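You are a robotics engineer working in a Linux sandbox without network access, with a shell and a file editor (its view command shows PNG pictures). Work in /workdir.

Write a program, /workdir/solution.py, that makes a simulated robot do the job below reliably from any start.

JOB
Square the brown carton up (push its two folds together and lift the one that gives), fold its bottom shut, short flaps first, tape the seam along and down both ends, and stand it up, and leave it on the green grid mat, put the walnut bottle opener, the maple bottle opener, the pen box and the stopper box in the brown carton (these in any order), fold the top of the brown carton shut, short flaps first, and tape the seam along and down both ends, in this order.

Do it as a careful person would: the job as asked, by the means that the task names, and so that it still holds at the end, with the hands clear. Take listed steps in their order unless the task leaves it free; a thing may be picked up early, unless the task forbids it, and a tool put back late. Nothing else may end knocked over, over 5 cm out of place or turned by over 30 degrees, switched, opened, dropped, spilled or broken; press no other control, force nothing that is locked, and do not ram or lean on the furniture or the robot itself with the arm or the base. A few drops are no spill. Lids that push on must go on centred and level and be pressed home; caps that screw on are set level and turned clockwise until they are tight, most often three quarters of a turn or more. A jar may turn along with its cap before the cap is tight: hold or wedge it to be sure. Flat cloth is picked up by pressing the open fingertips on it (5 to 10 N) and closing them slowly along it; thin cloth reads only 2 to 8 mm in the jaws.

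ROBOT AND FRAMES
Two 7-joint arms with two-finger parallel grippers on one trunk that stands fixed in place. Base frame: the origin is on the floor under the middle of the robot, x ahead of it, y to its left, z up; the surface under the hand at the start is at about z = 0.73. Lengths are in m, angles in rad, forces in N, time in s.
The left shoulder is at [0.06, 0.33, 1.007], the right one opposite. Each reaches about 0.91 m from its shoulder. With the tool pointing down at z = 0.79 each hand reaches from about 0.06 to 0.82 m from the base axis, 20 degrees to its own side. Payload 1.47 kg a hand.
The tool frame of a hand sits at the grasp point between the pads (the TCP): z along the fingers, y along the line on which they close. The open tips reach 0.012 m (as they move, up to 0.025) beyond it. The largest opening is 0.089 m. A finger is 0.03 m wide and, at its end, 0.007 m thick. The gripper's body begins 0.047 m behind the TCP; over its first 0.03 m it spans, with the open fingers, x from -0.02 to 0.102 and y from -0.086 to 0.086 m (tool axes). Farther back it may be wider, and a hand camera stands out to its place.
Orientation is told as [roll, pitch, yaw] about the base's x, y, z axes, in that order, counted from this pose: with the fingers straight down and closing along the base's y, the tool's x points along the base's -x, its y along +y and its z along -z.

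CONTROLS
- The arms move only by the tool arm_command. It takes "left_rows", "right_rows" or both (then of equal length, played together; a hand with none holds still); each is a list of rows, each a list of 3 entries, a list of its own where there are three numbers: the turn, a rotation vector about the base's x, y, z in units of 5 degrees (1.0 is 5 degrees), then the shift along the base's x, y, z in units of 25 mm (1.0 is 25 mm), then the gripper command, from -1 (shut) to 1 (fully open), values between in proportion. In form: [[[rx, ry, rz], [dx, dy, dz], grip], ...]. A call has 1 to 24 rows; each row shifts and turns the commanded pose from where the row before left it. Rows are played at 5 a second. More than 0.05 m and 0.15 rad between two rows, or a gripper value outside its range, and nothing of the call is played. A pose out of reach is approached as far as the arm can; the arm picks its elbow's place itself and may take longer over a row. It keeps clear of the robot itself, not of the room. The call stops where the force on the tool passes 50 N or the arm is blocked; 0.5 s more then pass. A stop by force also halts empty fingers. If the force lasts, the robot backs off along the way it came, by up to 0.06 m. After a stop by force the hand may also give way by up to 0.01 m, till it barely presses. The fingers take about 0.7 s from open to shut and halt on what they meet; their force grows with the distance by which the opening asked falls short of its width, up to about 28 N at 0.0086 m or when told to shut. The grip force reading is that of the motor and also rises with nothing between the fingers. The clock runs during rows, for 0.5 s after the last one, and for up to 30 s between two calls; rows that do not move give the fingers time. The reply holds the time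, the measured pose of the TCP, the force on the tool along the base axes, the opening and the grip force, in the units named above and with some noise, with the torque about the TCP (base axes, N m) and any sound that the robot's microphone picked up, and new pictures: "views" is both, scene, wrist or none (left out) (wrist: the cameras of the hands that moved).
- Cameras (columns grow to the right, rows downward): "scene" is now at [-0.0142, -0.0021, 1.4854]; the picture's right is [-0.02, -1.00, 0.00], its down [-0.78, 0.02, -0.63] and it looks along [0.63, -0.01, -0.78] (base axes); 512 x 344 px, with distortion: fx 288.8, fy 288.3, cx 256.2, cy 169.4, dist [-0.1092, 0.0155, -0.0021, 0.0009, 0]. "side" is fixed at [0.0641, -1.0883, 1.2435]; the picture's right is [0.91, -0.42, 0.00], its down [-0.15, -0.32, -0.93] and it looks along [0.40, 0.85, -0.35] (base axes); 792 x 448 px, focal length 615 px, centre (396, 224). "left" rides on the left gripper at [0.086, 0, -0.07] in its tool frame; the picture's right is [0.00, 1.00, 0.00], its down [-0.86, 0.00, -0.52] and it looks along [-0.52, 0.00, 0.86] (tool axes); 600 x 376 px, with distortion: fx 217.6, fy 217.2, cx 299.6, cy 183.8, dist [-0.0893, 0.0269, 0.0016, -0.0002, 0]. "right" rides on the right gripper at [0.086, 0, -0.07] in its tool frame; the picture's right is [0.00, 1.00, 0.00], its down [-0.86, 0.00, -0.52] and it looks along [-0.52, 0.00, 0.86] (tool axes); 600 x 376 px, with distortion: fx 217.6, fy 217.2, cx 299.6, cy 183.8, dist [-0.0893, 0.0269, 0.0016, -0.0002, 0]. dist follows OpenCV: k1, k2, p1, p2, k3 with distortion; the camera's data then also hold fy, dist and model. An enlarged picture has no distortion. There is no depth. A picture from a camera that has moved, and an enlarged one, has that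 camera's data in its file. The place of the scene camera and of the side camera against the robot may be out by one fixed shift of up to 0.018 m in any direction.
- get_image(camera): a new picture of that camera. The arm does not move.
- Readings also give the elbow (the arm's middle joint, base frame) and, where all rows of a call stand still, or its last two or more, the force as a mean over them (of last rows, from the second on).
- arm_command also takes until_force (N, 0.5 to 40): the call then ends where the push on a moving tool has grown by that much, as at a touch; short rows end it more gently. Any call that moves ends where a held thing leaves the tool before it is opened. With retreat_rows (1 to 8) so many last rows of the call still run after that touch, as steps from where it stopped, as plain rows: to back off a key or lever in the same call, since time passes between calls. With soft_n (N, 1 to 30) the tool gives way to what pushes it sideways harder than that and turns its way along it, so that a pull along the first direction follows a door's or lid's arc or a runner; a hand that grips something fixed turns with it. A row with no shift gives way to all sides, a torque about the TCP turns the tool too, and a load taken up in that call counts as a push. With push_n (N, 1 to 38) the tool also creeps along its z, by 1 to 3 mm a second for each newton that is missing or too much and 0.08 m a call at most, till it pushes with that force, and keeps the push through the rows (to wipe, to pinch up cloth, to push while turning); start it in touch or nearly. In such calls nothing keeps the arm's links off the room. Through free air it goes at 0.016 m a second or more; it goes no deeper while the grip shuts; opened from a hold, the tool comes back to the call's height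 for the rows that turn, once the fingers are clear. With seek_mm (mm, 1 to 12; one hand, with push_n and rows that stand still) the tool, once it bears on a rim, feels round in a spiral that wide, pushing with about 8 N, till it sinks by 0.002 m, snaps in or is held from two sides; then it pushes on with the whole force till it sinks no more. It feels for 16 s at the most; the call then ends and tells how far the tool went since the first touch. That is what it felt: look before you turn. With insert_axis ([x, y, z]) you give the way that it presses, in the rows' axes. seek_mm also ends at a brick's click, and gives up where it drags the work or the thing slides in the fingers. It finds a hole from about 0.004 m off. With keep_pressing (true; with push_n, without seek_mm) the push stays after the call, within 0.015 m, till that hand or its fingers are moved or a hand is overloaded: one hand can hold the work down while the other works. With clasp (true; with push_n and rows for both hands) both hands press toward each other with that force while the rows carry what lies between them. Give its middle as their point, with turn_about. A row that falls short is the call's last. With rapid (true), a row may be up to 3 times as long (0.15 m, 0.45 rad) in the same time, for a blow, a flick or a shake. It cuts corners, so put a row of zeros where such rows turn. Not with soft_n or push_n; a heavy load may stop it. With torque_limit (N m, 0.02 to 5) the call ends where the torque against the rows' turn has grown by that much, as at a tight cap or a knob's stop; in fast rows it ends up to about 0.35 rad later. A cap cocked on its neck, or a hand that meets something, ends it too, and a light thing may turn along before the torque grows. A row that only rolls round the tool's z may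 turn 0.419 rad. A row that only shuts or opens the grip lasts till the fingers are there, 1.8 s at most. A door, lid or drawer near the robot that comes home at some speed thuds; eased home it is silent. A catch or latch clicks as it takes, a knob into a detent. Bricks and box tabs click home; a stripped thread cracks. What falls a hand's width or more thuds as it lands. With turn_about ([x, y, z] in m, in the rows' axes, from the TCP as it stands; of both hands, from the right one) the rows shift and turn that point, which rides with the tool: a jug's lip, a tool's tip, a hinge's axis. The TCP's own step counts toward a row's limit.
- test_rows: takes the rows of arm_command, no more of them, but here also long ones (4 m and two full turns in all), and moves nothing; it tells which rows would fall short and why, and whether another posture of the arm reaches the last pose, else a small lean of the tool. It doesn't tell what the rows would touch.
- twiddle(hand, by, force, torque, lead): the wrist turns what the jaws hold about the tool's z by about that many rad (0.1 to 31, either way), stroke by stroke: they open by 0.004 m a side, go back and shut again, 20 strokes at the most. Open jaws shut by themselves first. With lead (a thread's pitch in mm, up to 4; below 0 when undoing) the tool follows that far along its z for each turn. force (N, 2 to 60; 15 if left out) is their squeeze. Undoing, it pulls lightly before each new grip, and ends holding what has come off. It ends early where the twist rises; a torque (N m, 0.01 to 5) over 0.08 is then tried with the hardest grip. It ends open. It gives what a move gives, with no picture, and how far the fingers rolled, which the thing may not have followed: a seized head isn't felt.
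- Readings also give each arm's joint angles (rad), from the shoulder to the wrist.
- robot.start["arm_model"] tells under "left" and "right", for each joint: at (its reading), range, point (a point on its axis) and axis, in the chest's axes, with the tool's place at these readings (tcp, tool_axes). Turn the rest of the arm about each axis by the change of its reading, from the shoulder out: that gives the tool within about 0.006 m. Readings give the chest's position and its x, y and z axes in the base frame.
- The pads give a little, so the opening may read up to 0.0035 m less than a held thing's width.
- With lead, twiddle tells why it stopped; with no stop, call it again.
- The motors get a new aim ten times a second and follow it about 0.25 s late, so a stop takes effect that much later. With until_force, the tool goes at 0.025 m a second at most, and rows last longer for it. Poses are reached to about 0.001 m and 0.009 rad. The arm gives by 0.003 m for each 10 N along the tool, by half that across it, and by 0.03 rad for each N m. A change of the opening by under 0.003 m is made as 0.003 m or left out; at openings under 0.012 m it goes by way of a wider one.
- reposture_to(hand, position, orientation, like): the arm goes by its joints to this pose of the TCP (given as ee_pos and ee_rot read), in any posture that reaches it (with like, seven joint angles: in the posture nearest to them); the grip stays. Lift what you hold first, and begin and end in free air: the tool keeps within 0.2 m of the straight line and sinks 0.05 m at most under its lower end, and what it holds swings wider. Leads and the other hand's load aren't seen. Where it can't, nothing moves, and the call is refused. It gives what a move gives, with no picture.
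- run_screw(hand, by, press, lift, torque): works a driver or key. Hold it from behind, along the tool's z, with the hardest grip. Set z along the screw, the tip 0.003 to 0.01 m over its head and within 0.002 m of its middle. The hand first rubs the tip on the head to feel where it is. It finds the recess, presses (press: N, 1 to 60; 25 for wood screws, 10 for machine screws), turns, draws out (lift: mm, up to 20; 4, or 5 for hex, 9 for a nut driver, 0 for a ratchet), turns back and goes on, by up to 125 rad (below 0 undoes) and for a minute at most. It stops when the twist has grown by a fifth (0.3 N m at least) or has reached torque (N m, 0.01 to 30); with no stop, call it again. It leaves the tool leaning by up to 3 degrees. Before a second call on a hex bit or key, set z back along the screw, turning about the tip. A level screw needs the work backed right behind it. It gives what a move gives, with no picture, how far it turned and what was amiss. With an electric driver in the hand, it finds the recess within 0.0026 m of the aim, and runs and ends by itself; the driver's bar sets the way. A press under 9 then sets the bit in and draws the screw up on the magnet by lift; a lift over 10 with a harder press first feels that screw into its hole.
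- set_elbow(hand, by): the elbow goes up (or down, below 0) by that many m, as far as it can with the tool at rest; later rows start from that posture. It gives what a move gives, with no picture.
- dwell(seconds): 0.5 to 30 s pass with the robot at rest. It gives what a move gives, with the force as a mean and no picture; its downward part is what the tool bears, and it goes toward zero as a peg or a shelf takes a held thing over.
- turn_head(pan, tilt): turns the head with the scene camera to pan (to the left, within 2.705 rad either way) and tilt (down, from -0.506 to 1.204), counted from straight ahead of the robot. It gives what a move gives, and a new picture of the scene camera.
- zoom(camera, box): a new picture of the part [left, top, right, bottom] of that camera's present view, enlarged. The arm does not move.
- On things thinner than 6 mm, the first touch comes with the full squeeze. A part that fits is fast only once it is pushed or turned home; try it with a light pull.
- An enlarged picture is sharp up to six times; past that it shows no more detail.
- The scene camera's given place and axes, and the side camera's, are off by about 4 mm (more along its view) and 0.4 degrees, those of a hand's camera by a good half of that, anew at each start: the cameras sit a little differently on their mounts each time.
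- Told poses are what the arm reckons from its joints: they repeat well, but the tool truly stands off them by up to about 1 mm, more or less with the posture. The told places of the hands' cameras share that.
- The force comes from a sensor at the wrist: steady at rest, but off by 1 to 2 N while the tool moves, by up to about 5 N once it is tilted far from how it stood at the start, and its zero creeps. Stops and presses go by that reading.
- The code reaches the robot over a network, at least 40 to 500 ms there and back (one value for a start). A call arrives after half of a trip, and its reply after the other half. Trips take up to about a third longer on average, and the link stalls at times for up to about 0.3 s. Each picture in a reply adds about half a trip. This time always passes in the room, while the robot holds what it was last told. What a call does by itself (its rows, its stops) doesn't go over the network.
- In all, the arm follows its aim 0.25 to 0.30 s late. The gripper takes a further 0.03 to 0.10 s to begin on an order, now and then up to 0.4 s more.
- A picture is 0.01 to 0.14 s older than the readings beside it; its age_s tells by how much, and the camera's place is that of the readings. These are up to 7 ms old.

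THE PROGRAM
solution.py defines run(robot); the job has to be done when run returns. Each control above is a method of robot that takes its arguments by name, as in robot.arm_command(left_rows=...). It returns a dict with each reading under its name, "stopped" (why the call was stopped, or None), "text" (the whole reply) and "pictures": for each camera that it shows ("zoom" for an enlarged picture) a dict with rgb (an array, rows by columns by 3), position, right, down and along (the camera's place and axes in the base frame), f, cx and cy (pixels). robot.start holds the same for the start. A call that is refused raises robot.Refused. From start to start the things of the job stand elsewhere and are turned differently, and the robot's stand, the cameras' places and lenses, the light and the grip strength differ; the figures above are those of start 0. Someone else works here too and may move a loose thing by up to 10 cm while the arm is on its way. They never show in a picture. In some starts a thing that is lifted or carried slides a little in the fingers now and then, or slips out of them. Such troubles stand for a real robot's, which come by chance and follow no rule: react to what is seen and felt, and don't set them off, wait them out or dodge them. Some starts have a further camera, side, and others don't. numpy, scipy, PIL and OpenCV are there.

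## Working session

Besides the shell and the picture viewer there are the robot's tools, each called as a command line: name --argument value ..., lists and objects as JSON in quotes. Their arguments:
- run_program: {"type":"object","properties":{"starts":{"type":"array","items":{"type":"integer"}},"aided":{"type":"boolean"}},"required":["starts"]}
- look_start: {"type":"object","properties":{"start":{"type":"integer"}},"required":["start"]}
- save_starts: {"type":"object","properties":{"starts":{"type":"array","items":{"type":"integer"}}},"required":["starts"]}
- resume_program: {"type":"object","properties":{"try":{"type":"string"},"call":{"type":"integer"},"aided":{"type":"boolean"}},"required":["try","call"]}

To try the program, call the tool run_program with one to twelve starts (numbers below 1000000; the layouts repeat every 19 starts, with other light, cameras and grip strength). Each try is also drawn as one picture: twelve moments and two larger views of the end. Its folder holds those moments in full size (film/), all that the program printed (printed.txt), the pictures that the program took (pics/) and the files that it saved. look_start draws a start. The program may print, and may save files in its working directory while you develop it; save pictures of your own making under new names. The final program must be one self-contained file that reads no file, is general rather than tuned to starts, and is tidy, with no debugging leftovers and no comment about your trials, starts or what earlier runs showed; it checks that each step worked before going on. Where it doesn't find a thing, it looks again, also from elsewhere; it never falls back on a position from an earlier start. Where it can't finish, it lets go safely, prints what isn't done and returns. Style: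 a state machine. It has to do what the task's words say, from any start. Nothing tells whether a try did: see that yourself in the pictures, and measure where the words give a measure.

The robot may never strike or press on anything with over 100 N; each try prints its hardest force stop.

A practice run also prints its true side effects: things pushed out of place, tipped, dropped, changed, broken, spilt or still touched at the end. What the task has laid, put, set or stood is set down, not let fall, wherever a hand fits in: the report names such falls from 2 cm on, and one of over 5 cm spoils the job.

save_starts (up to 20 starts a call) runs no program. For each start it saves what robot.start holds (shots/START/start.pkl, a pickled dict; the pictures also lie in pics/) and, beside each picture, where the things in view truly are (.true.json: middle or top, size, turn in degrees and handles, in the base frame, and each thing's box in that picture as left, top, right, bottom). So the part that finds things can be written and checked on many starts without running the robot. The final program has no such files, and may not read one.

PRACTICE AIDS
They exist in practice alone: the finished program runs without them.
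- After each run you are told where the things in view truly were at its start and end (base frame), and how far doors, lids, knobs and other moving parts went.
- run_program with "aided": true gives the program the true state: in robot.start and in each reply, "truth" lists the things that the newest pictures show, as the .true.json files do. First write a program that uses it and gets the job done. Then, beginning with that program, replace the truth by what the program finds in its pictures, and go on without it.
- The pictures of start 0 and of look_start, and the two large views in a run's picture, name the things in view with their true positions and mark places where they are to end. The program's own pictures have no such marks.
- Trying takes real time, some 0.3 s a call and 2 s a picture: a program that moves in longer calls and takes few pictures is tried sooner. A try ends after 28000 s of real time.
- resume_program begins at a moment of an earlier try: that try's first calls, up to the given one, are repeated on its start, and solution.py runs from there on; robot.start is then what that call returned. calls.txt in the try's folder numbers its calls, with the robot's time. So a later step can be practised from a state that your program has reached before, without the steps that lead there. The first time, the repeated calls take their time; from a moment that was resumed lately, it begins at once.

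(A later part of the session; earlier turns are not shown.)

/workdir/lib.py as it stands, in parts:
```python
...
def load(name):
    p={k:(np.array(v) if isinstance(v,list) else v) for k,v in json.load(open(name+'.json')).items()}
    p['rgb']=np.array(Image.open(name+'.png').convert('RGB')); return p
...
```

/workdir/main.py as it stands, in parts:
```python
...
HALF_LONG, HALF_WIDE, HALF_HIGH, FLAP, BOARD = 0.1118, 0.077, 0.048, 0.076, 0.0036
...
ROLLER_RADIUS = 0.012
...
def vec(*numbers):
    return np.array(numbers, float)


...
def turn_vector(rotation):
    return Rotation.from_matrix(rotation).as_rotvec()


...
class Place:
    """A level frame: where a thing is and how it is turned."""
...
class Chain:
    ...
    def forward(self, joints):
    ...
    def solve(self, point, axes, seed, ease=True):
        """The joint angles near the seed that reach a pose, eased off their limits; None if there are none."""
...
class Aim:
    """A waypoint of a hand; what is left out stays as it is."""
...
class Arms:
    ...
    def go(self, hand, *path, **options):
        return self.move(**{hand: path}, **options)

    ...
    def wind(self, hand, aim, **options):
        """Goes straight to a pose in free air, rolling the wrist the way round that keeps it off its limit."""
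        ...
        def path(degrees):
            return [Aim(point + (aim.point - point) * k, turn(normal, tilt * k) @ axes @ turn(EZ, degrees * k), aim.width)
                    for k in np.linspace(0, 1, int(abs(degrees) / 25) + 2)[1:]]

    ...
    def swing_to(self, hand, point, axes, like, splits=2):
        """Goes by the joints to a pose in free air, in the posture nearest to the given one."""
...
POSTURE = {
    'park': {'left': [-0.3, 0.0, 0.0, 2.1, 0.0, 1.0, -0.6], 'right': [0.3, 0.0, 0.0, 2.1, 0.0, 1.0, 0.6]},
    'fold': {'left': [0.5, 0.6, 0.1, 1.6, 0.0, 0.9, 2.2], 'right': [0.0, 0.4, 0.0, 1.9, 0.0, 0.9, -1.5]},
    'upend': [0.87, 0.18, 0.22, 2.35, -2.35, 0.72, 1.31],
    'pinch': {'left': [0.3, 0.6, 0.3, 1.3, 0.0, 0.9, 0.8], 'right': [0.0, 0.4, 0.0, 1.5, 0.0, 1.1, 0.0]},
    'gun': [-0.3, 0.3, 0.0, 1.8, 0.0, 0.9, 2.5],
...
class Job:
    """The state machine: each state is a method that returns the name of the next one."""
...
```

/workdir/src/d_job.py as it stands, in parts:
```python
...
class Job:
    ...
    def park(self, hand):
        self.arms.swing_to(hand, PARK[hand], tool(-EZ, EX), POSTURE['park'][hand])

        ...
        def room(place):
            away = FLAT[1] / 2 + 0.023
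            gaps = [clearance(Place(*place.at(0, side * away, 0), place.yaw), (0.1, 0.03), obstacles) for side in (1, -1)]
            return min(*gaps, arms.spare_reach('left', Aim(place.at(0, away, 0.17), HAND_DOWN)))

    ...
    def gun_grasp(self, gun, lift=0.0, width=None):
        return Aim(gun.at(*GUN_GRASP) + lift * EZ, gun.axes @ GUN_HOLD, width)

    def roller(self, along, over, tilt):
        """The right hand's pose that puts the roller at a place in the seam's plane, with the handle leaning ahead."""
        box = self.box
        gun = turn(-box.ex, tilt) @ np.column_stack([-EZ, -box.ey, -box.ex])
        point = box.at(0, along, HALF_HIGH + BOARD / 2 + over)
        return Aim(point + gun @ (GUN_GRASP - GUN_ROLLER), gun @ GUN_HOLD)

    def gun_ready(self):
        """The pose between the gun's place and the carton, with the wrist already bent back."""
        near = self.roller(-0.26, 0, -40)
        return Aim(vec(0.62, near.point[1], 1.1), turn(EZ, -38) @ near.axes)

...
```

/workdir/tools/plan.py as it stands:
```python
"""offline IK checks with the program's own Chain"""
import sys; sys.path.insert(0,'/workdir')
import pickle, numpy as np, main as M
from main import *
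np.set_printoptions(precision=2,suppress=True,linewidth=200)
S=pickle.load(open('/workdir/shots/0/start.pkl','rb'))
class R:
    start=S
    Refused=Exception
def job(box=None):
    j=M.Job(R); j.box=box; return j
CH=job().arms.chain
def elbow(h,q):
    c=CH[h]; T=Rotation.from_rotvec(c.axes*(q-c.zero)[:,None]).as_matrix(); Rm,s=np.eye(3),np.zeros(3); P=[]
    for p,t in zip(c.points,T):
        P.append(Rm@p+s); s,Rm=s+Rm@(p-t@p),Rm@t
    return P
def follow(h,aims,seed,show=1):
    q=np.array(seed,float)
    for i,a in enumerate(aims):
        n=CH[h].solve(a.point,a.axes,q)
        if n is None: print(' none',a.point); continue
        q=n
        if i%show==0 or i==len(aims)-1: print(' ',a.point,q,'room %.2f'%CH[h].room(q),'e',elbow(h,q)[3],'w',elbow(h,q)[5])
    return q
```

```bash
cd /workdir && cat > tmp/q.py <<'E'
import pickle,glob,numpy as np,sys
sys.path.insert(0,'/workdir')
import main
np.set_printoptions(precision=2,suppress=True,linewidth=200)
for d in ('041_start0','042_start0','043_start0','045_start2'):
    print(d)
    for f in sorted(glob.glob(f'runs/{d}/m*.pkl')):
        if any(k in f for k in('first_end','seam','last_end','down_end','put_gun')):
            r=pickle.load(open(f,'rb'))['reading']
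            print(' ',f.split('/')[-1],np.array(r['right_ee_pos']),np.array(r['right_joint angles']),np.array(r['right_elbow']))
E
python3 tmp/q.py; head -5 runs/045_start2/calls.txt; python3 -c "
import pickle,numpy as np
np.set_printoptions(precision=3,suppress=True)
s=pickle.load(open('shots/0/start.pkl','rb'))
for k,v in s['arm_model']['right'].items(): print(k,np.array(v))
"
```

```text
041_start0
  m234_first_end.pkl [ 0.67 -0.5   0.86] [ 0.06  0.72 -0.47  1.39  0.33  1.12  2.63] [ 0.29 -0.34  1.2 ]
  m251_seam.pkl [ 0.55 -0.19  1.04] [-0.62  0.39  1.    2.69  0.08 -1.37 -0.52] [ 0.2  -0.37  1.27]
  m256_last_end.pkl [0.48 0.11 0.95] [ 0.83  0.84  0.38  1.98  0.8  -1.53 -1.59] [ 0.21 -0.13  1.17]
  m262_down_end.pkl [0.48 0.11 0.95] [ 0.83  0.84  0.38  1.98  0.8  -1.53 -1.59] [ 0.21 -0.13  1.17]
  m268_put_gun.pkl [0.46 0.15 0.99] [ 1.05  0.78  0.23  1.86  0.96 -1.39 -1.54] [ 0.17 -0.11  1.18]
042_start0
043_start0
  m262_down_end.pkl [0.48 0.11 0.95] [ 0.83  0.84  0.38  1.98  0.8  -1.53 -1.59] [ 0.21 -0.13  1.17]
045_start2
  m093_first_end.pkl [ 0.61 -0.59  0.86] [-0.22  0.6  -0.29  1.54  0.18  1.04  2.5 ] [ 0.26 -0.39  1.22]
  m109_seam.pkl [ 0.59 -0.25  1.11] [-0.58  0.01  0.68  2.63 -0.13 -1.07 -0.12] [ 0.11 -0.33  1.3 ]
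  m113_last_end.pkl [0.52 0.05 1.03] [ 0.43  0.7   0.72  2.08  0.7  -1.52 -1.78] [ 0.25 -0.21  1.21]
  m119_down_end.pkl [0.52 0.05 1.03] [ 0.43  0.7   0.72  2.09  0.7  -1.52 -1.78] [ 0.25 -0.21  1.21]
  m126_put_gun.pkl [0.51 0.09 1.06] [ 0.59  0.66  0.64  1.95  0.83 -1.43 -1.75] [ 0.22 -0.19  1.21]
  m249_first_end.pkl [ 0.61 -0.6   0.86] [-0.23  0.6  -0.29  1.53  0.18  1.04  2.49] [ 0.26 -0.39  1.22]
  m265_seam.pkl [ 0.61 -0.23  1.04] [ 2.43 -0.46 -2.22  2.56 -0.09 -1.24 -0.52] [ 0.21 -0.4   1.25]
1 1.5 s arm_command
2 1.9 s get_image
3 2.4 s get_image
4 7.0 s reposture_to
5 11.0 s reposture_to
at [ 1.422 -0.346 -1.066  2.084 -0.319  1.246 -2.653]
range [[-3.054  3.054]
 [-2.025  2.059]
 [-3.054  3.054]
 [-0.052  3.159]
 [-3.054  3.054]
 [-1.658  3.107]
 [-3.054  3.054]]
point [[ 0.06  -0.33   0.   ]
 [ 0.06  -0.33   0.   ]
 [ 0.045 -0.428  0.276]
 [ 0.094 -0.411  0.284]
 [ 0.413 -0.27   0.245]
 [ 0.413 -0.27   0.245]
 [ 0.48  -0.234  0.148]]
axis [[ 0.     0.     1.   ]
 [-0.989  0.148  0.   ]
 [-0.05  -0.335  0.941]
 [-0.357  0.886  0.297]
 [ 0.837  0.444 -0.319]
 [-0.469  0.883 -0.   ]
 [ 0.001 -0.    -1.   ]]
slides [False False False False False False False]
tcp [ 0.48  -0.234 -0.002]
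tool_axes [[-1.     0.001 -0.001]
 [ 0.001  1.    -0.   ]
 [ 0.001 -0.    -1.   ]]
```

```bash
cd /workdir && cat > solution.py <<'E'
import sys; sys.path.insert(0,'/workdir')
from dev import *
def run(robot):
    job=M.Job(robot); a=job.arms
    mem=pickle.load(open('/workdir/runs/045_start2/m249_first_end.pkl','rb')); job.__dict__.update(mem['job'])
    log=[]
    job.park('left')
    real=robot.arm_command
    class R:
        Refused=robot.Refused
        def __getattr__(s,n): return getattr(robot,n)
        def arm_command(s,right_rows,**k):
            for i in range(0,len(right_rows),s.n):
                r=real(right_rows=right_rows[i:i+s.n]); log.append((s.tag,right_rows[i:i+s.n],r['clock'],r['right_ee_pos'],r['right_ee_rot'],r['right_joint angles'],r['right_elbow']))
            return r
    r=R(); a.robot=r
    for n in (1,24):
        r.n=n; r.tag=f'{n} pre'
        above=job.gun_grasp(job.gun_home,0.16)
        a.swing_to('right',above.point,above.axes,POSTURE['gun'])
        a.go('right',job.gun_grasp(job.gun_home,0.1))
        ready=job.gun_ready(); wall=-(HALF_LONG+BOARD/2+ROLLER_RADIUS)
        a.go('right',Aim(vec(0.58,ready.point[1],1.0)))
        r.tag=f'{n} wind'; a.wind('right',ready)
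        r.tag=f'{n} wall'; a.go('right',job.roller(wall-0.03,-0.03,-40),step=0.03)
        a.go('right',job.roller(wall-0.0,-0.038,-40),step=0.01)
        r.tag=f'{n} corner'; e=wall
        a.go('right',job.roller(e+0.004,-0.002,-25),job.roller(e+0.0025,0.008,-20),job.roller(e+0.0055,0.016,-10),job.roller(e+0.03,0.016,10),step=0.005,swing=0.1)
        a.go('right',job.roller(-0.04,0.012,10),step=0.005)
        r.tag=f'{n} seam'
        try: a.go('right',*[job.roller(al,0.012,t) for al,t in zip(np.linspace(-0.04,0.1,16),np.linspace(10,65,16))][1:],step=0.009)
        except Trouble as e: print(e)
        r.n=24; r.tag='back'
        try: a.go('right',job.roller(0.05,0.07,40),job.roller(-0.1,0.07,0),ready)
        except Trouble as e: print(e)
    pickle.dump(log,open('iklog.pkl','wb'))
E
echo
```

```text
(no output)
```

run_program --starts '[2]' --aided true

```text
start 2: the program ran to its end; ended at 210 s after 145 calls; force stops 0; side effects: none; picture: runs/046_start2/film.png
truly, at the start (base frame, m): brown carton middle [0.638, -0.185, 0.732], turned -90.0 degrees; green grid mat top [0.638, -0.26, 0.73], turned -90.0 degrees; walnut bottle opener middle [0.573, 0.005, 0.741], turned -90.0 degrees; brown carton inside top [0.596, -0.185, 0.808], turned -90.0 degrees; maple bottle opener middle [0.601, 0.136, 0.741], turned 178.0 degrees; pen box middle [0.745, 0.128, 0.743], turned 96.0 degrees; stopper box middle [0.705, -0.003, 0.749], turned 33.0 degrees; brown carton left bottom flap middle [0.556, -0.15, 0.738], turned to 0.0 degrees (shut 90.0, open 0.0); brown carton front bottom flap middle [0.552, -0.185, 0.732], turned to 0.0 degrees (shut 90.0, open 0.0); brown carton back bottom flap middle [0.552, -0.335, 0.741], turned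 to 0.0 degrees (shut 90.0, open 0.0); brown carton right bottom flap middle [0.556, -0.37, 0.734], turned to -0.0 degrees (shut 90.0, open 0.0); brown carton left wall middle [0.638, -0.15, 0.738], turned to 2.0 degrees (shut 90.0, open 0.0); brown carton back wall middle [0.638, -0.335, 0.741], turned to 178.0 degrees (shut 90.0, open 0.0); brown carton right wall middle [0.638, -0.37, 0.734], turned to 2.0 degrees (shut 90.0, open 0.0); brown carton left top flap middle [0.72, -0.15, 0.738], turned to 0.0 degrees (shut 90.0, open 0.0); brown carton front top flap middle [0.724, -0.185, 0.732], turned to 0.0 degrees (shut 90.0, open 0.0)
truly, at the end (base frame, m): brown carton middle [0.638, -0.185, 0.732], turned -90.0 degrees; green grid mat top [0.638, -0.26, 0.73], turned -90.0 degrees; walnut bottle opener middle [0.573, 0.005, 0.741], turned -90.0 degrees; brown carton inside top [0.596, -0.185, 0.808], turned -90.0 degrees; maple bottle opener middle [0.601, 0.136, 0.741], turned 178.0 degrees; pen box middle [0.745, 0.128, 0.743], turned 96.0 degrees; stopper box middle [0.705, -0.003, 0.749], turned 33.0 degrees; red tape gun middle [0.662, -0.573, 0.759], turned 5.0 degrees; brown carton right wall middle [0.638, -0.37, 0.734], turned to 2.0 degrees (shut 90.0, open 0.0); brown carton right bottom flap middle [0.556, -0.37, 0.734], turned to -0.0 degrees (shut 90.0, open 0.0); brown carton right top flap middle [0.72, -0.37, 0.734], turned to -0.0 degrees (shut 90.0, open 0.0); brown carton back wall middle [0.638, -0.335, 0.741], turned to 178.0 degrees (shut 90.0, open 0.0); brown carton back bottom flap middle [0.552, -0.335, 0.741], turned to 0.0 degrees (shut 90.0, open 0.0)
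truly, parts that move: brown carton left bottom flap turns from 90 (shut) to 0 (open) degrees: 0 at the start, 0 to 0 on the way, 0 at the end; brown carton front bottom flap turns from 90 (shut) to 0 (open) degrees: 0 at the start, 0 to 0 on the way, 0 at the end; brown carton back bottom flap turns from 90 (shut) to 0 (open) degrees: 0 at the start, 0 to 0 on the way, 0 at the end; brown carton right bottom flap turns from 90 (shut) to 0 (open) degrees: -0 at the start, -0 to -0 on the way, -0 at the end; brown carton left wall turns from 90 (shut) to 0 (open) degrees: 2 at the start, 2 to 2 on the way, 2 at the end; brown carton back wall turns from 90 (shut) to 0 (open) degrees: 178 at the start, 178 to 178 on the way, 178 at the end; brown carton right wall turns from 90 (shut) to 0 (open) degrees: 2 at the start, 2 to 2 on the way, 2 at the end; brown carton left top flap turns from 90 (shut) to 0 (open) degrees: 0 at the start, 0 to 0 on the way, 0 at the end
the right hand fell short by 0.035 m
the right hand fell short by 0.502 m
```

```bash
cd /workdir && cat > tmp/q.py <<'E'
import pickle,glob,numpy as np,sys
np.set_printoptions(precision=2,suppress=True,linewidth=200)
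L=pickle.load(open('runs/046_start2/iklog.pkl','rb'))
t0=0
for i,(tag,rows,t,p,r,q,e) in enumerate(L):
    if i%2==0 or len(rows)>1: print(i,tag,len(rows),'%.1f'%(t-t0),np.array(p),np.array(q),np.array(e))
    t0=t
E
python3 tmp/q.py
```

```text
0 1 pre 1 11.1 [ 0.61 -0.6   0.89] [-0.21  0.56 -0.32  1.51  0.19  1.1   2.49] [ 0.25 -0.39  1.23]
2 1 pre 1 1.1 [ 0.6  -0.59  0.9 ] [-0.23  0.52 -0.29  1.55  0.17  1.09  2.5 ] [ 0.24 -0.39  1.24]
4 1 pre 1 1.1 [ 0.59 -0.59  0.97] [-0.22  0.42 -0.31  1.51  0.14  1.23  2.5 ] [ 0.22 -0.38  1.25]
6 1 wind 1 1.0 [ 0.58 -0.59  1.  ] [-0.2   0.33 -0.31  1.54  0.11  1.22  2.45] [ 0.2  -0.37  1.27]
8 1 wind 1 1.9 [ 0.58 -0.59  1.01] [-0.2   0.24 -0.3   1.68  0.08  1.05  2.31] [ 0.17 -0.37  1.28]
10 1 wind 1 1.1 [ 0.59 -0.59  1.02] [-0.2   0.15 -0.29  1.81  0.09  0.88  2.15] [ 0.15 -0.36  1.29]
12 1 wind 1 1.0 [ 0.59 -0.59  1.03] [-0.19  0.08 -0.28  1.93  0.05  0.69  2.02] [ 0.13 -0.36  1.3 ]
14 1 wind 1 1.1 [ 0.59 -0.59  1.04] [-0.19  0.03 -0.27  2.04  0.05  0.52  1.87] [ 0.11 -0.35  1.3 ]
16 1 wind 1 1.0 [ 0.6  -0.59  1.04] [-0.19 -0.01 -0.26  2.13  0.06  0.33  1.7 ] [ 0.1  -0.35  1.3 ]
18 1 wind 1 1.0 [ 0.6  -0.59  1.05] [-0.18 -0.03 -0.26  2.21  0.07  0.14  1.53] [ 0.1  -0.35  1.3 ]
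20 1 wind 1 1.1 [ 0.6  -0.59  1.06] [-0.09 -0.02 -0.3   2.26  0.43 -0.03  1.06] [ 0.1  -0.35  1.3 ]
22 1 wind 1 1.6 [ 0.61 -0.59  1.07] [ 0.01  0.04 -0.27  2.09  1.51 -0.14 -0.07] [ 0.12 -0.34  1.3 ]
24 1 wind 1 2.1 [ 0.61 -0.59  1.07] [ 0.26  0.08 -0.61  1.9   2.54 -0.1  -1.22] [ 0.13 -0.34  1.3 ]
26 1 wind 1 1.9 [ 0.61 -0.59  1.08] [ 0.74  0.06 -1.18  1.95  3.02  0.06 -1.88] [ 0.12 -0.34  1.3 ]
28 1 wind 1 1.2 [ 0.62 -0.59  1.09] [ 1.21  0.18 -1.67  2.06  3.02  0.27 -1.92] [ 0.13 -0.3   1.3 ]
30 1 wind 1 1.2 [ 0.62 -0.59  1.1 ] [ 1.18  0.4  -1.69  2.15  2.98  0.48 -1.83] [ 0.15 -0.25  1.28]
32 1 wall 1 1.0 [ 0.64 -0.56  1.05] [ 1.02  0.33 -1.49  2.23  2.84  0.71 -1.8 ] [ 0.16 -0.27  1.28]
34 1 wall 1 1.9 [ 0.65 -0.53  1.  ] [ 0.78  0.43 -1.25  2.28  2.7   0.97 -1.7 ] [ 0.19 -0.27  1.27]
36 1 wall 1 1.1 [ 0.67 -0.51  0.95] [ 0.59  0.59 -1.09  2.26  2.62  1.24 -1.63] [ 0.24 -0.27  1.24]
38 1 wall 1 1.1 [ 0.67 -0.48  0.92] [ 0.53  0.66 -1.02  2.24  2.6   1.35 -1.63] [ 0.26 -0.27  1.22]
40 1 wall 1 1.2 [ 0.67 -0.47  0.92] [ 0.56  0.64 -1.01  2.27  2.62  1.34 -1.66] [ 0.25 -0.26  1.23]
42 1 corner 1 1.1 [ 0.67 -0.46  0.92] [ 0.59  0.61 -1.02  2.29  2.63  1.31 -1.68] [ 0.24 -0.26  1.23]
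44 1 corner 1 1.0 [ 0.67 -0.45  0.93] [ 0.62  0.59 -1.04  2.3   2.62  1.29 -1.72] [ 0.24 -0.26  1.24]
46 1 corner 1 1.0 [ 0.66 -0.45  0.94] [ 0.67  0.57 -1.08  2.32  2.63  1.28 -1.75] [ 0.23 -0.25  1.24]
48 1 corner 1 1.1 [ 0.66 -0.44  0.95] [ 0.71  0.54 -1.1   2.33  2.62  1.25 -1.78] [ 0.22 -0.25  1.25]
50 1 corner 1 1.2 [ 0.66 -0.44  0.96] [ 0.75  0.51 -1.13  2.33  2.62  1.22 -1.81] [ 0.21 -0.25  1.25]
52 1 corner 1 1.1 [ 0.66 -0.43  0.96] [ 0.79  0.48 -1.16  2.34  2.62  1.2  -1.85] [ 0.2  -0.25  1.26]
54 1 corner 1 1.1 [ 0.66 -0.43  0.97] [ 0.83  0.45 -1.19  2.35  2.61  1.17 -1.9 ] [ 0.19 -0.26  1.26]
56 1 corner 1 1.0 [ 0.66 -0.42  0.98] [ 0.88  0.42 -1.22  2.35  2.6   1.13 -1.93] [ 0.18 -0.26  1.27]
58 1 corner 1 1.0 [ 0.66 -0.42  0.99] [ 0.93  0.38 -1.26  2.35  2.6   1.1  -1.98] [ 0.17 -0.26  1.27]
60 1 corner 1 1.1 [ 0.66 -0.42  1.  ] [ 0.97  0.35 -1.29  2.36  2.6   1.07 -2.02] [ 0.17 -0.26  1.28]
62 1 corner 1 1.2 [ 0.65 -0.41  1.01] [ 1.04  0.33 -1.35  2.37  2.6   1.04 -2.06] [ 0.16 -0.26  1.28]
64 1 corner 1 1.1 [ 0.65 -0.4   1.01] [ 1.1   0.3  -1.39  2.37  2.61  1.01 -2.12] [ 0.15 -0.27  1.28]
66 1 corner 1 1.0 [ 0.65 -0.4   1.02] [ 1.18  0.27 -1.45  2.38  2.62  0.99 -2.18] [ 0.14 -0.27  1.29]
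68 1 corner 1 1.2 [ 0.65 -0.39  1.02] [ 1.26  0.25 -1.51  2.38  2.63  0.96 -2.24] [ 0.13 -0.27  1.29]
70 1 corner 1 1.0 [ 0.65 -0.38  1.03] [ 1.37  0.25 -1.59  2.39  2.64  0.93 -2.28] [ 0.13 -0.27  1.29]
72 1 corner 1 1.1 [ 0.64 -0.37  1.03] [ 1.46  0.26 -1.67  2.4   2.66  0.93 -2.31] [ 0.12 -0.26  1.29]
74 1 corner 1 1.1 [ 0.64 -0.37  1.03] [ 1.51  0.3  -1.7   2.41  2.69  0.93 -2.33] [ 0.12 -0.25  1.29]
76 1 corner 1 1.0 [ 0.64 -0.36  1.03] [ 1.55  0.34 -1.72  2.43  2.73  0.94 -2.35] [ 0.11 -0.24  1.29]
78 1 corner 1 1.0 [ 0.64 -0.35  1.04] [ 1.6   0.39 -1.74  2.44  2.75  0.93 -2.36] [ 0.11 -0.23  1.28]
80 1 corner 1 1.1 [ 0.63 -0.34  1.04] [ 1.64  0.41 -1.76  2.45  2.79  0.93 -2.4 ] [ 0.1  -0.22  1.28]
82 1 corner 1 1.1 [ 0.63 -0.33  1.04] [ 1.68  0.45 -1.77  2.46  2.81  0.92 -2.4 ] [ 0.1  -0.21  1.27]
84 1 corner 1 1.1 [ 0.63 -0.32  1.04] [ 1.7   0.49 -1.77  2.47  2.84  0.92 -2.43] [ 0.09 -0.2   1.27]
86 1 corner 1 1.0 [ 0.63 -0.31  1.04] [ 1.74  0.52 -1.78  2.47  2.87  0.9  -2.45] [ 0.09 -0.19  1.27]
88 1 corner 1 1.1 [ 0.63 -0.3   1.04] [ 1.77  0.56 -1.78  2.48  2.9   0.9  -2.47] [ 0.08 -0.18  1.26]
90 1 corner 1 1.1 [ 0.62 -0.29  1.04] [ 1.79  0.59 -1.78  2.49  2.93  0.89 -2.49] [ 0.08 -0.17  1.26]
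92 1 corner 1 1.1 [ 0.62 -0.28  1.04] [ 1.82  0.61 -1.78  2.49  2.96  0.87 -2.52] [ 0.07 -0.17  1.25]
94 1 corner 1 1.0 [ 0.62 -0.27  1.04] [ 1.84  0.62 -1.78  2.49  2.98  0.86 -2.51] [ 0.07 -0.16  1.25]
96 1 corner 1 1.1 [ 0.62 -0.26  1.04] [ 1.86  0.64 -1.78  2.5   3.    0.85 -2.51] [ 0.06 -0.16  1.25]
98 1 corner 1 1.1 [ 0.61 -0.25  1.04] [ 1.89  0.66 -1.78  2.5   3.03  0.83 -2.51] [ 0.06 -0.15  1.24]
100 1 corner 1 1.1 [ 0.61 -0.25  1.04] [ 1.91  0.66 -1.78  2.5   3.06  0.81 -2.53] [ 0.05 -0.15  1.25]
102 1 corner 1 1.0 [ 0.61 -0.24  1.04] [ 1.9   0.8  -1.74  2.5   3.06  0.8  -2.39] [ 0.04 -0.12  1.22]
104 1 seam 1 1.0 [ 0.61 -0.22  1.04] [ 1.88  1.06 -1.7   2.49  3.05  0.79 -2.14] [ 0.03 -0.07  1.16]
106 1 seam 1 1.1 [ 0.6  -0.21  1.04] [ 1.89  1.28 -1.67  2.49  3.06  0.76 -1.96] [ 0.02 -0.05  1.1 ]
108 1 seam 1 1.1 [ 0.6  -0.2   1.04] [ 1.91  1.41 -1.66  2.48  3.06  0.73 -1.88] [ 0.01 -0.04  1.06]
110 1 seam 1 1.1 [ 0.59 -0.18  1.04] [ 1.94  1.49 -1.65  2.46  3.07  0.68 -1.84] [ 0.   -0.04  1.03]
112 1 seam 1 1.0 [ 0.59 -0.17  1.04] [ 1.96  1.54 -1.64  2.45  3.06  0.65 -1.82] [-0.   -0.04  1.02]
114 1 seam 1 1.2 [ 0.59 -0.15  1.03] [ 1.99  1.59 -1.63  2.43  3.06  0.6  -1.81] [-0.01 -0.04  1.  ]
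116 1 seam 1 1.0 [ 0.58 -0.14  1.03] [ 2.01  1.63 -1.62  2.41  3.06  0.56 -1.83] [-0.02 -0.04  0.99]
118 1 seam 1 1.0 [ 0.58 -0.13  1.03] [ 2.03  1.66 -1.61  2.39  3.06  0.52 -1.84] [-0.02 -0.05  0.98]
120 1 seam 1 1.1 [ 0.58 -0.11  1.03] [ 2.05  1.68 -1.61  2.36  3.05  0.48 -1.84] [-0.03 -0.05  0.98]
122 1 seam 1 1.1 [ 0.57 -0.1   1.02] [ 2.06  1.72 -1.59  2.34  3.06  0.44 -1.85] [-0.03 -0.05  0.97]
124 1 seam 1 1.0 [ 0.57 -0.1   1.02] [ 2.06  1.72 -1.59  2.33  3.05  0.43 -1.85] [-0.03 -0.05  0.97]
126 1 seam 1 1.0 [ 0.57 -0.1   1.02] [ 2.06  1.72 -1.59  2.33  3.05  0.43 -1.85] [-0.03 -0.05  0.97]
128 back 18 1.1 [ 0.57 -0.1   1.02] [ 2.06  1.72 -1.59  2.33  3.05  0.43 -1.85] [-0.03 -0.05  0.97]
129 24 pre 2 7.3 [ 0.61 -0.6   0.86] [-0.23  0.59 -0.29  1.55  0.18  1.03  2.5 ] [ 0.26 -0.39  1.22]
130 24 pre 4 2.5 [ 0.58 -0.59  1.  ] [-0.2   0.39 -0.33  1.47  0.13  1.31  2.51] [ 0.21 -0.38  1.26]
131 24 wind 24 6.6 [ 0.62 -0.59  1.1 ] [ 0.57  0.52 -1.25  2.33 -0.26 -1.    1.41] [ 0.22 -0.28  1.25]
132 24 wind 1 1.0 [ 0.62 -0.59  1.1 ] [ 0.53  0.59 -1.23  2.31 -0.21 -1.09  1.37] [ 0.24 -0.28  1.24]
133 24 wall 7 2.3 [ 0.67 -0.49  0.93] [ 0.04  1.13 -0.79  1.81 -0.46 -1.65  1.47] [ 0.34 -0.36  1.1 ]
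134 24 wall 4 2.4 [ 0.67 -0.46  0.92] [ 0.08  1.09 -0.74  1.91 -0.45 -1.66  1.39] [ 0.34 -0.34  1.11]
135 24 corner 24 5.7 [ 0.65 -0.4   1.02] [ 0.4   0.82 -0.97  2.17 -0.49 -1.57  1.07] [ 0.29 -0.28  1.18]
136 24 corner 24 5.6 [ 0.62 -0.3   1.04] [ 0.9   0.75 -1.21  2.42 -0.34 -1.47  0.65] [ 0.23 -0.19  1.21]
137 24 corner 2 1.3 [ 0.62 -0.29  1.04] [ 0.95  0.74 -1.23  2.44 -0.33 -1.45  0.61] [ 0.22 -0.19  1.21]
138 24 corner 12 3.3 [ 0.61 -0.23  1.04] [ 1.15  0.71 -1.23  2.52 -0.2  -1.38  0.55] [ 0.19 -0.16  1.22]
139 24 seam 24 5.6 [ 0.56 -0.07  1.02] [ 1.74  0.98 -1.28  2.52  0.28 -1.05  0.14] [ 0.07 -0.07  1.16]
140 24 seam 21 5.1 [0.53 0.06 0.96] [ 2.02  1.43 -1.25  2.31  0.6  -0.63 -0.14] [-0.02 -0.05  1.03]
141 back 21 5.2 [ 0.62 -0.59  1.1 ] [ 0.42  0.47 -1.06  2.31 -0.18 -1.07  1.21] [ 0.22 -0.31  1.26]
```

```bash
cd /workdir && cat > tmp/q.py <<'E'
import sys; sys.path.insert(0,'/workdir/tools')
from plan import *
L=pickle.load(open('runs/046_start2/iklog.pkl','rb'))
c=CH['right']
Q=np.array([l[5] for l in L[:104]])
for i in range(0,len(Q)-4,4):
    s=0
    for k in range(i,i+4):
        q=(Q[k]+Q[k+1])/2; J=c.forward(q)[2]; n=np.linalg.svd(J)[2][-1]
        if k==i: n0=n*np.sign(n[0]); 
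        n=n*np.sign(n@n0); s+=n@(Q[k+1]-Q[k])
    # elbow height gradient along n
    e=lambda q:elbow('right',q)[3]
    print(i,Q[i],'|dq| %.2f'%np.linalg.norm(Q[i+4]-Q[i]),'null %.3f'%s,'n',n0,'de',(e(Q[i]+0.01*n0)-e(Q[i]))*100)
E
python3 tmp/q.py
```

```text
0 [-0.21  0.56 -0.32  1.51  0.19  1.1   2.49] |dq| 0.20 null -0.038 n [ 0.52  0.09 -0.68 -0.01  0.43  0.05 -0.26] de [ 0.03  0.06 -0.01]
4 [-0.22  0.42 -0.31  1.51  0.14  1.23  2.5 ] |dq| 0.37 null 0.007 n [ 0.57  0.07 -0.73 -0.01  0.31  0.03 -0.19] de [ 0.03  0.05 -0.01]
8 [-0.2   0.24 -0.3   1.68  0.08  1.05  2.31] |dq| 0.55 null 0.002 n [ 0.65  0.04 -0.72 -0.    0.2   0.01 -0.13] de [ 0.02  0.04 -0.  ]
12 [-0.19  0.08 -0.28  1.93  0.05  0.69  2.02] |dq| 0.53 null -0.001 n [ 0.7   0.01 -0.71 -0.    0.08  0.   -0.06] de [ 0.01  0.01 -0.  ]
16 [-0.19 -0.01 -0.26  2.13  0.06  0.33  1.7 ] |dq| 0.84 null 0.008 n [ 0.71 -0.   -0.71  0.   -0.03 -0.    0.02] de [-0. -0.  0.]
20 [-0.09 -0.02 -0.3   2.26  0.43 -0.03  1.06] |dq| 3.16 null 0.056 n [ 0.7  -0.01 -0.71  0.01 -0.09 -0.01  0.08] de [-0.   -0.01 -0.  ]
24 [ 0.26  0.08 -0.61  1.9   2.54 -0.1  -1.22] |dq| 1.71 null 0.705 n [ 0.64  0.03 -0.61  0.04 -0.29  0.03  0.35] de [ 0.    0.02 -0.  ]
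28 [ 1.21  0.18 -1.67  2.06  3.02  0.27 -1.92] |dq| 0.61 null -0.215 n [ 0.17 -0.41 -0.11 -0.03  0.41 -0.06 -0.78] de [-0.05 -0.11  0.02]
32 [ 1.02  0.33 -1.49  2.23  2.84  0.71 -1.8 ] |dq| 0.87 null -0.023 n [ 0.3   0.59 -0.39  0.05 -0.03  0.19  0.6 ] de [ 0.06  0.15 -0.05]
36 [ 0.59  0.59 -1.09  2.26  2.62  1.24 -1.63] |dq| 0.15 null -0.017 n [ 0.47  0.47 -0.52  0.05  0.24  0.26  0.38] de [ 0.05  0.12 -0.07]
40 [ 0.56  0.64 -1.01  2.27  2.62  1.34 -1.66] |dq| 0.12 null -0.006 n [ 0.5   0.45 -0.53  0.05  0.24  0.25  0.38] de [ 0.04  0.13 -0.08]
44 [ 0.62  0.59 -1.04  2.3   2.62  1.29 -1.72] |dq| 0.14 null 0.022 n [ 0.5   0.46 -0.53  0.05  0.22  0.25  0.38] de [ 0.04  0.13 -0.07]
48 [ 0.71  0.54 -1.1   2.33  2.62  1.25 -1.78] |dq| 0.15 null -0.006 n [ 0.49  0.48 -0.52  0.05  0.2   0.25  0.39] de [ 0.04  0.13 -0.07]
52 [ 0.79  0.48 -1.16  2.34  2.62  1.2  -1.85] |dq| 0.16 null -0.004 n [ 0.49  0.49 -0.53  0.05  0.17  0.25  0.39] de [ 0.04  0.13 -0.06]
56 [ 0.88  0.42 -1.22  2.35  2.6   1.13 -1.93] |dq| 0.17 null -0.005 n [ 0.48  0.5  -0.53  0.05  0.15  0.26  0.4 ] de [ 0.04  0.14 -0.06]
60 [ 0.97  0.35 -1.29  2.36  2.6   1.07 -2.02] |dq| 0.21 null 0.023 n [ 0.45  0.52 -0.51  0.05  0.12  0.27  0.42] de [ 0.04  0.14 -0.05]
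64 [ 1.1   0.3  -1.39  2.37  2.61  1.01 -2.12] |dq| 0.25 null -0.004 n [ 0.39  0.58 -0.45  0.06  0.1   0.28  0.46] de [ 0.04  0.16 -0.05]
68 [ 1.26  0.25 -1.51  2.38  2.63  0.96 -2.24] |dq| 0.27 null -0.024 n [ 0.19  0.68 -0.27  0.07  0.08  0.32  0.56] de [ 0.04  0.18 -0.05]
72 [ 1.46  0.26 -1.67  2.4   2.66  0.93 -2.31] |dq| 0.16 null -0.010 n [ 0.22 -0.69 -0.14 -0.07 -0.06 -0.3  -0.6 ] de [-0.04 -0.19  0.05]
76 [ 1.55  0.34 -1.72  2.43  2.73  0.94 -2.35] |dq| 0.14 null 0.011 n [ 0.27 -0.67 -0.21 -0.06 -0.05 -0.26 -0.6 ] de [-0.03 -0.18  0.06]
80 [ 1.64  0.41 -1.76  2.45  2.79  0.93 -2.4 ] |dq| 0.12 null -0.012 n [ 0.28 -0.66 -0.23 -0.05 -0.04 -0.22 -0.61] de [-0.02 -0.18  0.08]
84 [ 1.7   0.49 -1.77  2.47  2.84  0.92 -2.43] |dq| 0.12 null 0.006 n [ 0.26 -0.67 -0.22 -0.05 -0.03 -0.19 -0.64] de [-0.01 -0.18  0.09]
88 [ 1.77  0.56 -1.78  2.48  2.9   0.9  -2.47] |dq| 0.10 null 0.012 n [ 0.25 -0.66 -0.22 -0.04 -0.01 -0.15 -0.65] de [-0.01 -0.17  0.1 ]
92 [ 1.82  0.61 -1.78  2.49  2.96  0.87 -2.52] |dq| 0.08 null -0.013 n [ 0.23 -0.66 -0.21 -0.03  0.01 -0.12 -0.67] de [ 0.   -0.16  0.11]
96 [ 1.86  0.64 -1.78  2.5   3.    0.85 -2.51] |dq| 0.08 null 0.015 n [ 0.22 -0.66 -0.2  -0.02  0.04 -0.09 -0.69] de [ 0.01 -0.16  0.11]
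```

```bash
cd /workdir && cat >> tools/plan.py <<'E'
def track(h,aims,q,step=0.01):
    """min-norm tracking as the robot does it; returns the joints at each small step (None at the end if it stalls)"""
    c=CH[h]; q=np.array(q,float); out=[q]; p0,R0=c.forward(q)[:2]
    for a in aims:
        p1=p0 if a.point is None else a.point; R1=R0 if a.axes is None else a.axes
        w=turn_vector(R1@R0.T); n=int(max(np.linalg.norm(p1-p0)/step,np.linalg.norm(w)/0.04))+1
        for k in np.arange(1,n+1)/n:
            p,Rm=p0+(p1-p0)*k,Rotation.from_rotvec(w*k).as_matrix()@R0
            for it in range(12):
                t,r,J,_=c.forward(q); e=np.r_[p-t,0.3*turn_vector(Rm@r.T)]
                if np.linalg.norm(e)<1e-4: break
                free=np.ones(7)
                for _ in range(3):
                    Jf=J*free; dq=Jf.T@np.linalg.solve(Jf@Jf.T+1e-5*np.eye(6),e)
                    hit=((q>=c.high-1e-6)&(dq>0))|((q<=c.low+1e-6)&(dq<0))
                    if not hit.any(): break
                    free[hit]=0
                q=np.clip(q+dq*min(1,0.3/np.abs(dq).max()),c.low,c.high)
            else:
                if np.linalg.norm(e)>3e-3: return out+[None]
            out.append(q)
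        p0,R0=p1,R1
    return out
def manifold(h,q,n=40,ds=0.1):
    c=CH[h]; p,Rm=c.forward(np.array(q))[:2]; res=[]
    for sg in(-1,1):
        x=np.array(q,float); prev=None; part=[]
        for i in range(n):
            v=np.linalg.svd(c.forward(x)[2])[2][-1]; v=v*(np.sign(v@prev) if prev is not None else sg*np.sign(v[0])); prev=v
            x=c.solve(p,Rm,x+ds*v,ease=False)
            if x is None or c.room(x)<0.01: break
            part.append(x)
        res=part[::-1]+[np.array(q)] if sg<0 else res+part
    return res
E
cat > tmp/q.py <<'E'
import sys; sys.path.insert(0,'/workdir/tools')
from plan import *
c=CH['right']
def path(j):
    e=-(HALF_LONG+BOARD/2+ROLLER_RADIUS); far=-e; r=j.roller
    return [r(e-0.03,-0.03,-40),r(e,-0.038,-40),r(e+.004,-.002,-25),r(e+.0055,.016,-10),r(e+.03,.014,10),r(-.04,.012,10)]+[r(a,.012,t) for a,t in zip(np.linspace(-.04,far-.022,5),np.linspace(10,65,5))]+[r(far,-.01,70),r(far,-.044,70),r(far,-.044,41),r(far+.035,.03,60)]
for x,y,z in [(0.58,-0.205,0.854),(0.596,-0.19,0.78),(0.528,-0.15,0.854),(0.528,-0.10,0.78),(0.55,-0.15,0.78)]:
    j=job(Place(x,y,z,15)); rd=j.gun_ready(); print('box',x,y,z,rd.point)
    q0=c.solve(rd.point,rd.axes,np.array([-0.3,0.5,-0.2,2.3,0,-1.1,1.2]),ease=False)
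    for q in manifold('right',q0)[::3]:
        T=track('right',path(j),q); ok=T[-1] is not None; T=np.array([t for t in T if t is not None])
        print('  ',q,ok,'minJ6 %.2f'%T[:,5].min(),'maxJ6 %.2f'%T[:,5].max(),'min|J2| %.2f'%np.abs(T[:,1]).min(),'maxJ4 %.2f'%T[:,3].max(),'step %.2f'%np.abs(np.diff(T,axis=0)).max(),'end',T[-25],elbow('right',T[-25])[3])
E
time python3 tmp/q.py
```

```text
box 0.58 -0.205 0.854 [ 0.62 -0.6   1.1 ]
   [-1.48  1.59  1.89  2.24  0.3  -1.2  -1.15] True minJ6 -1.66 maxJ6 -0.36 min|J2| 0.74 maxJ4 2.61 step 0.06 end [ 0.44  0.93  0.78  2.03  0.57 -1.66 -1.9 ] [ 0.28 -0.19  1.15]
   [-1.53  1.41  1.79  2.26  0.29 -1.15 -0.94] True minJ6 -1.66 maxJ6 -0.35 min|J2| 0.58 maxJ4 2.62 step 0.06 end [ 0.44  0.93  0.78  2.03  0.57 -1.66 -1.9 ] [ 0.28 -0.19  1.15]
   [-1.57  1.24  1.69  2.27  0.26 -1.11 -0.73] True minJ6 -1.66 maxJ6 -0.35 min|J2| 0.42 maxJ4 2.64 step 0.07 end [ 0.44  0.93  0.78  2.03  0.57 -1.66 -1.9 ] [ 0.28 -0.19  1.15]
   [-1.58  1.06  1.59  2.29  0.23 -1.07 -0.51] True minJ6 -1.66 maxJ6 -0.36 min|J2| 0.28 maxJ4 2.64 step 0.08 end [ 0.45  0.92  0.77  2.03  0.58 -1.65 -1.89] [ 0.28 -0.19  1.15]
   [-1.58  0.89  1.48  2.3   0.18 -1.04 -0.3 ] True minJ6 -1.66 maxJ6 -0.38 min|J2| 0.15 maxJ4 2.65 step 0.10 end [ 0.46  0.92  0.76  2.03  0.58 -1.65 -1.88] [ 0.27 -0.19  1.15]
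   [-1.55  0.73  1.36  2.31  0.13 -1.02 -0.09] True minJ6 -1.66 maxJ6 -0.42 min|J2| 0.05 maxJ4 2.65 step 0.10 end [ 0.46  0.92  0.76  2.03  0.58 -1.65 -1.88] [ 0.27 -0.18  1.15]
   [-1.48  0.59  1.21  2.31  0.07 -1.01  0.11] True minJ6 -1.08 maxJ6 -0.52 min|J2| 0.00 maxJ4 2.65 step 0.08 end [-1.18 -1.09  2.13  2.23  0.96 -0.79 -0.84] [-0.   -0.06  1.12]
   [-1.37  0.47  1.04  2.31  0.02 -1.    0.29] True minJ6 -1.66 maxJ6 -0.70 min|J2| 0.00 maxJ4 2.65 step 0.09 end [ 0.46  0.92  0.75  2.03  0.58 -1.65 -1.88] [ 0.27 -0.18  1.15]
   [-1.22  0.39  0.84  2.31 -0.02 -1.    0.43] True minJ6 -1.65 maxJ6 -0.87 min|J2| 0.00 maxJ4 2.65 step 0.08 end [ 0.46  0.91  0.75  2.03  0.59 -1.64 -1.87] [ 0.27 -0.18  1.16]
   [-1.05  0.33  0.63  2.31 -0.05 -1.01  0.53] True minJ6 -1.64 maxJ6 -1.00 min|J2| 0.00 maxJ4 2.65 step 0.07 end [ 0.49  0.9   0.72  2.03  0.6  -1.63 -1.85] [ 0.27 -0.18  1.16]
   [-0.87  0.3   0.41  2.31 -0.08 -1.01  0.62] True minJ6 -1.62 maxJ6 -1.01 min|J2| 0.00 maxJ4 2.65 step 0.06 end [ 0.53  0.87  0.66  2.04  0.63 -1.61 -1.81] [ 0.26 -0.18  1.17]
   [-0.68  0.28  0.2   2.31 -0.1  -1.01  0.7 ] True minJ6 -1.58 maxJ6 -1.01 min|J2| 0.00 maxJ4 2.65 step 0.06 end [ 0.6   0.83  0.57  2.05  0.67 -1.57 -1.75] [ 0.25 -0.17  1.17]
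   [-0.48  0.28 -0.02  2.31 -0.12 -1.02  0.77] True minJ6 -1.53 maxJ6 -1.02 min|J2| 0.00 maxJ4 2.65 step 0.06 end [ 0.7   0.78  0.44  2.06  0.72 -1.52 -1.68] [ 0.23 -0.16  1.18]
   [-0.29  0.29 -0.24  2.3  -0.14 -1.03  0.84] True minJ6 -1.47 maxJ6 -1.03 min|J2| 0.00 maxJ4 2.65 step 0.06 end [ 0.83  0.74  0.28  2.08  0.77 -1.46 -1.59] [ 0.21 -0.15  1.19]
   [-0.1   0.31 -0.46  2.3  -0.16 -1.03  0.92] True minJ6 -1.44 maxJ6 -1.03 min|J2| 0.00 maxJ4 2.65 step 0.06 end [ 1.    0.72  0.09  2.1   0.82 -1.39 -1.5 ] [ 0.18 -0.13  1.19]
   [ 0.08  0.35 -0.67  2.3  -0.18 -1.04  1.01] True minJ6 -1.51 maxJ6 -1.04 min|J2| 0.00 maxJ4 2.65 step 0.06 end [ 1.21  0.72 -0.15  2.12  0.88 -1.29 -1.4 ] [ 0.15 -0.12  1.19]
   [ 0.25  0.41 -0.88  2.29 -0.21 -1.06  1.12] True minJ6 -1.56 maxJ6 -1.05 min|J2| 0.00 maxJ4 2.65 step 0.07 end [ 1.51  0.78 -0.48  2.15  0.94 -1.14 -1.24] [ 0.1  -0.09  1.18]
   [ 0.39  0.51 -1.08  2.28 -0.24 -1.08  1.26] True minJ6 -1.62 maxJ6 -0.40 min|J2| 0.44 maxJ4 2.64 step 0.06 end [ 2.2   1.62 -1.45  2.39  0.22 -0.46  0.25] [-0.07 -0.06  0.98]
   [ 0.49  0.64 -1.25  2.27 -0.26 -1.11  1.44] True minJ6 -1.66 maxJ6 -0.41 min|J2| 0.64 maxJ4 2.63 step 0.05 end [ 2.21  1.73 -1.55  2.4  -0.1  -0.46  0.6 ] [-0.07 -0.07  0.96]
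   [ 0.55  0.8  -1.39  2.26 -0.29 -1.15  1.63] True minJ6 -1.66 maxJ6 -0.41 min|J2| 0.66 maxJ4 2.63 step 0.07 end [ 2.21  1.73 -1.55  2.4  -0.1  -0.46  0.6 ] [-0.07 -0.07  0.96]
   [ 0.57  0.97 -1.51  2.24 -0.29 -1.2   1.84] True minJ6 -1.66 maxJ6 -0.41 min|J2| 0.66 maxJ4 2.63 step 0.09 end [ 2.21  1.73 -1.55  2.4  -0.1  -0.46  0.6 ] [-0.07 -0.07  0.96]
   [ 0.57  1.15 -1.62  2.23 -0.29 -1.24  2.04] True minJ6 -1.66 maxJ6 -0.41 min|J2| 0.66 maxJ4 2.63 step 0.10 end [ 2.21  1.73 -1.55  2.4  -0.1  -0.46  0.6 ] [-0.07 -0.07  0.96]
   [ 0.54  1.34 -1.73  2.21 -0.28 -1.29  2.25] True minJ6 -1.66 maxJ6 -0.41 min|J2| 0.66 maxJ4 2.63 step 0.18 end [ 2.21  1.73 -1.55  2.4  -0.1  -0.46  0.6 ] [-0.07 -0.07  0.96]
   [ 0.5   1.51 -1.84  2.2  -0.25 -1.33  2.45] True minJ6 -1.66 maxJ6 -0.41 min|J2| 0.66 maxJ4 2.63 step 0.27 end [ 2.21  1.73 -1.55  2.4  -0.1  -0.46  0.6 ] [-0.07 -0.07  0.96]Traceback (most recent call last):
  File "/workdir/tmp/q.py", line 12, in <module>
    print('  ',q,ok,'minJ6 %.2f'%T[:,5].min(),'maxJ6 %.2f'%T[:,5].max(),'min|J2| %.2f'%np.abs(T[:,1]).min(),'maxJ4 %.2f'%T[:,3].max(),'step %.2f'%np.abs(np.diff(T,axis=0)).max(),'end',T[-25],elbow('right',T[-25])[3])
                                                                                                                                                                                        ~^^^^^
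IndexError: index -25 is out of bounds for axis 0 with size 14

real	0m1.572s
user	0m1.735s
sys	0m0.020s
```

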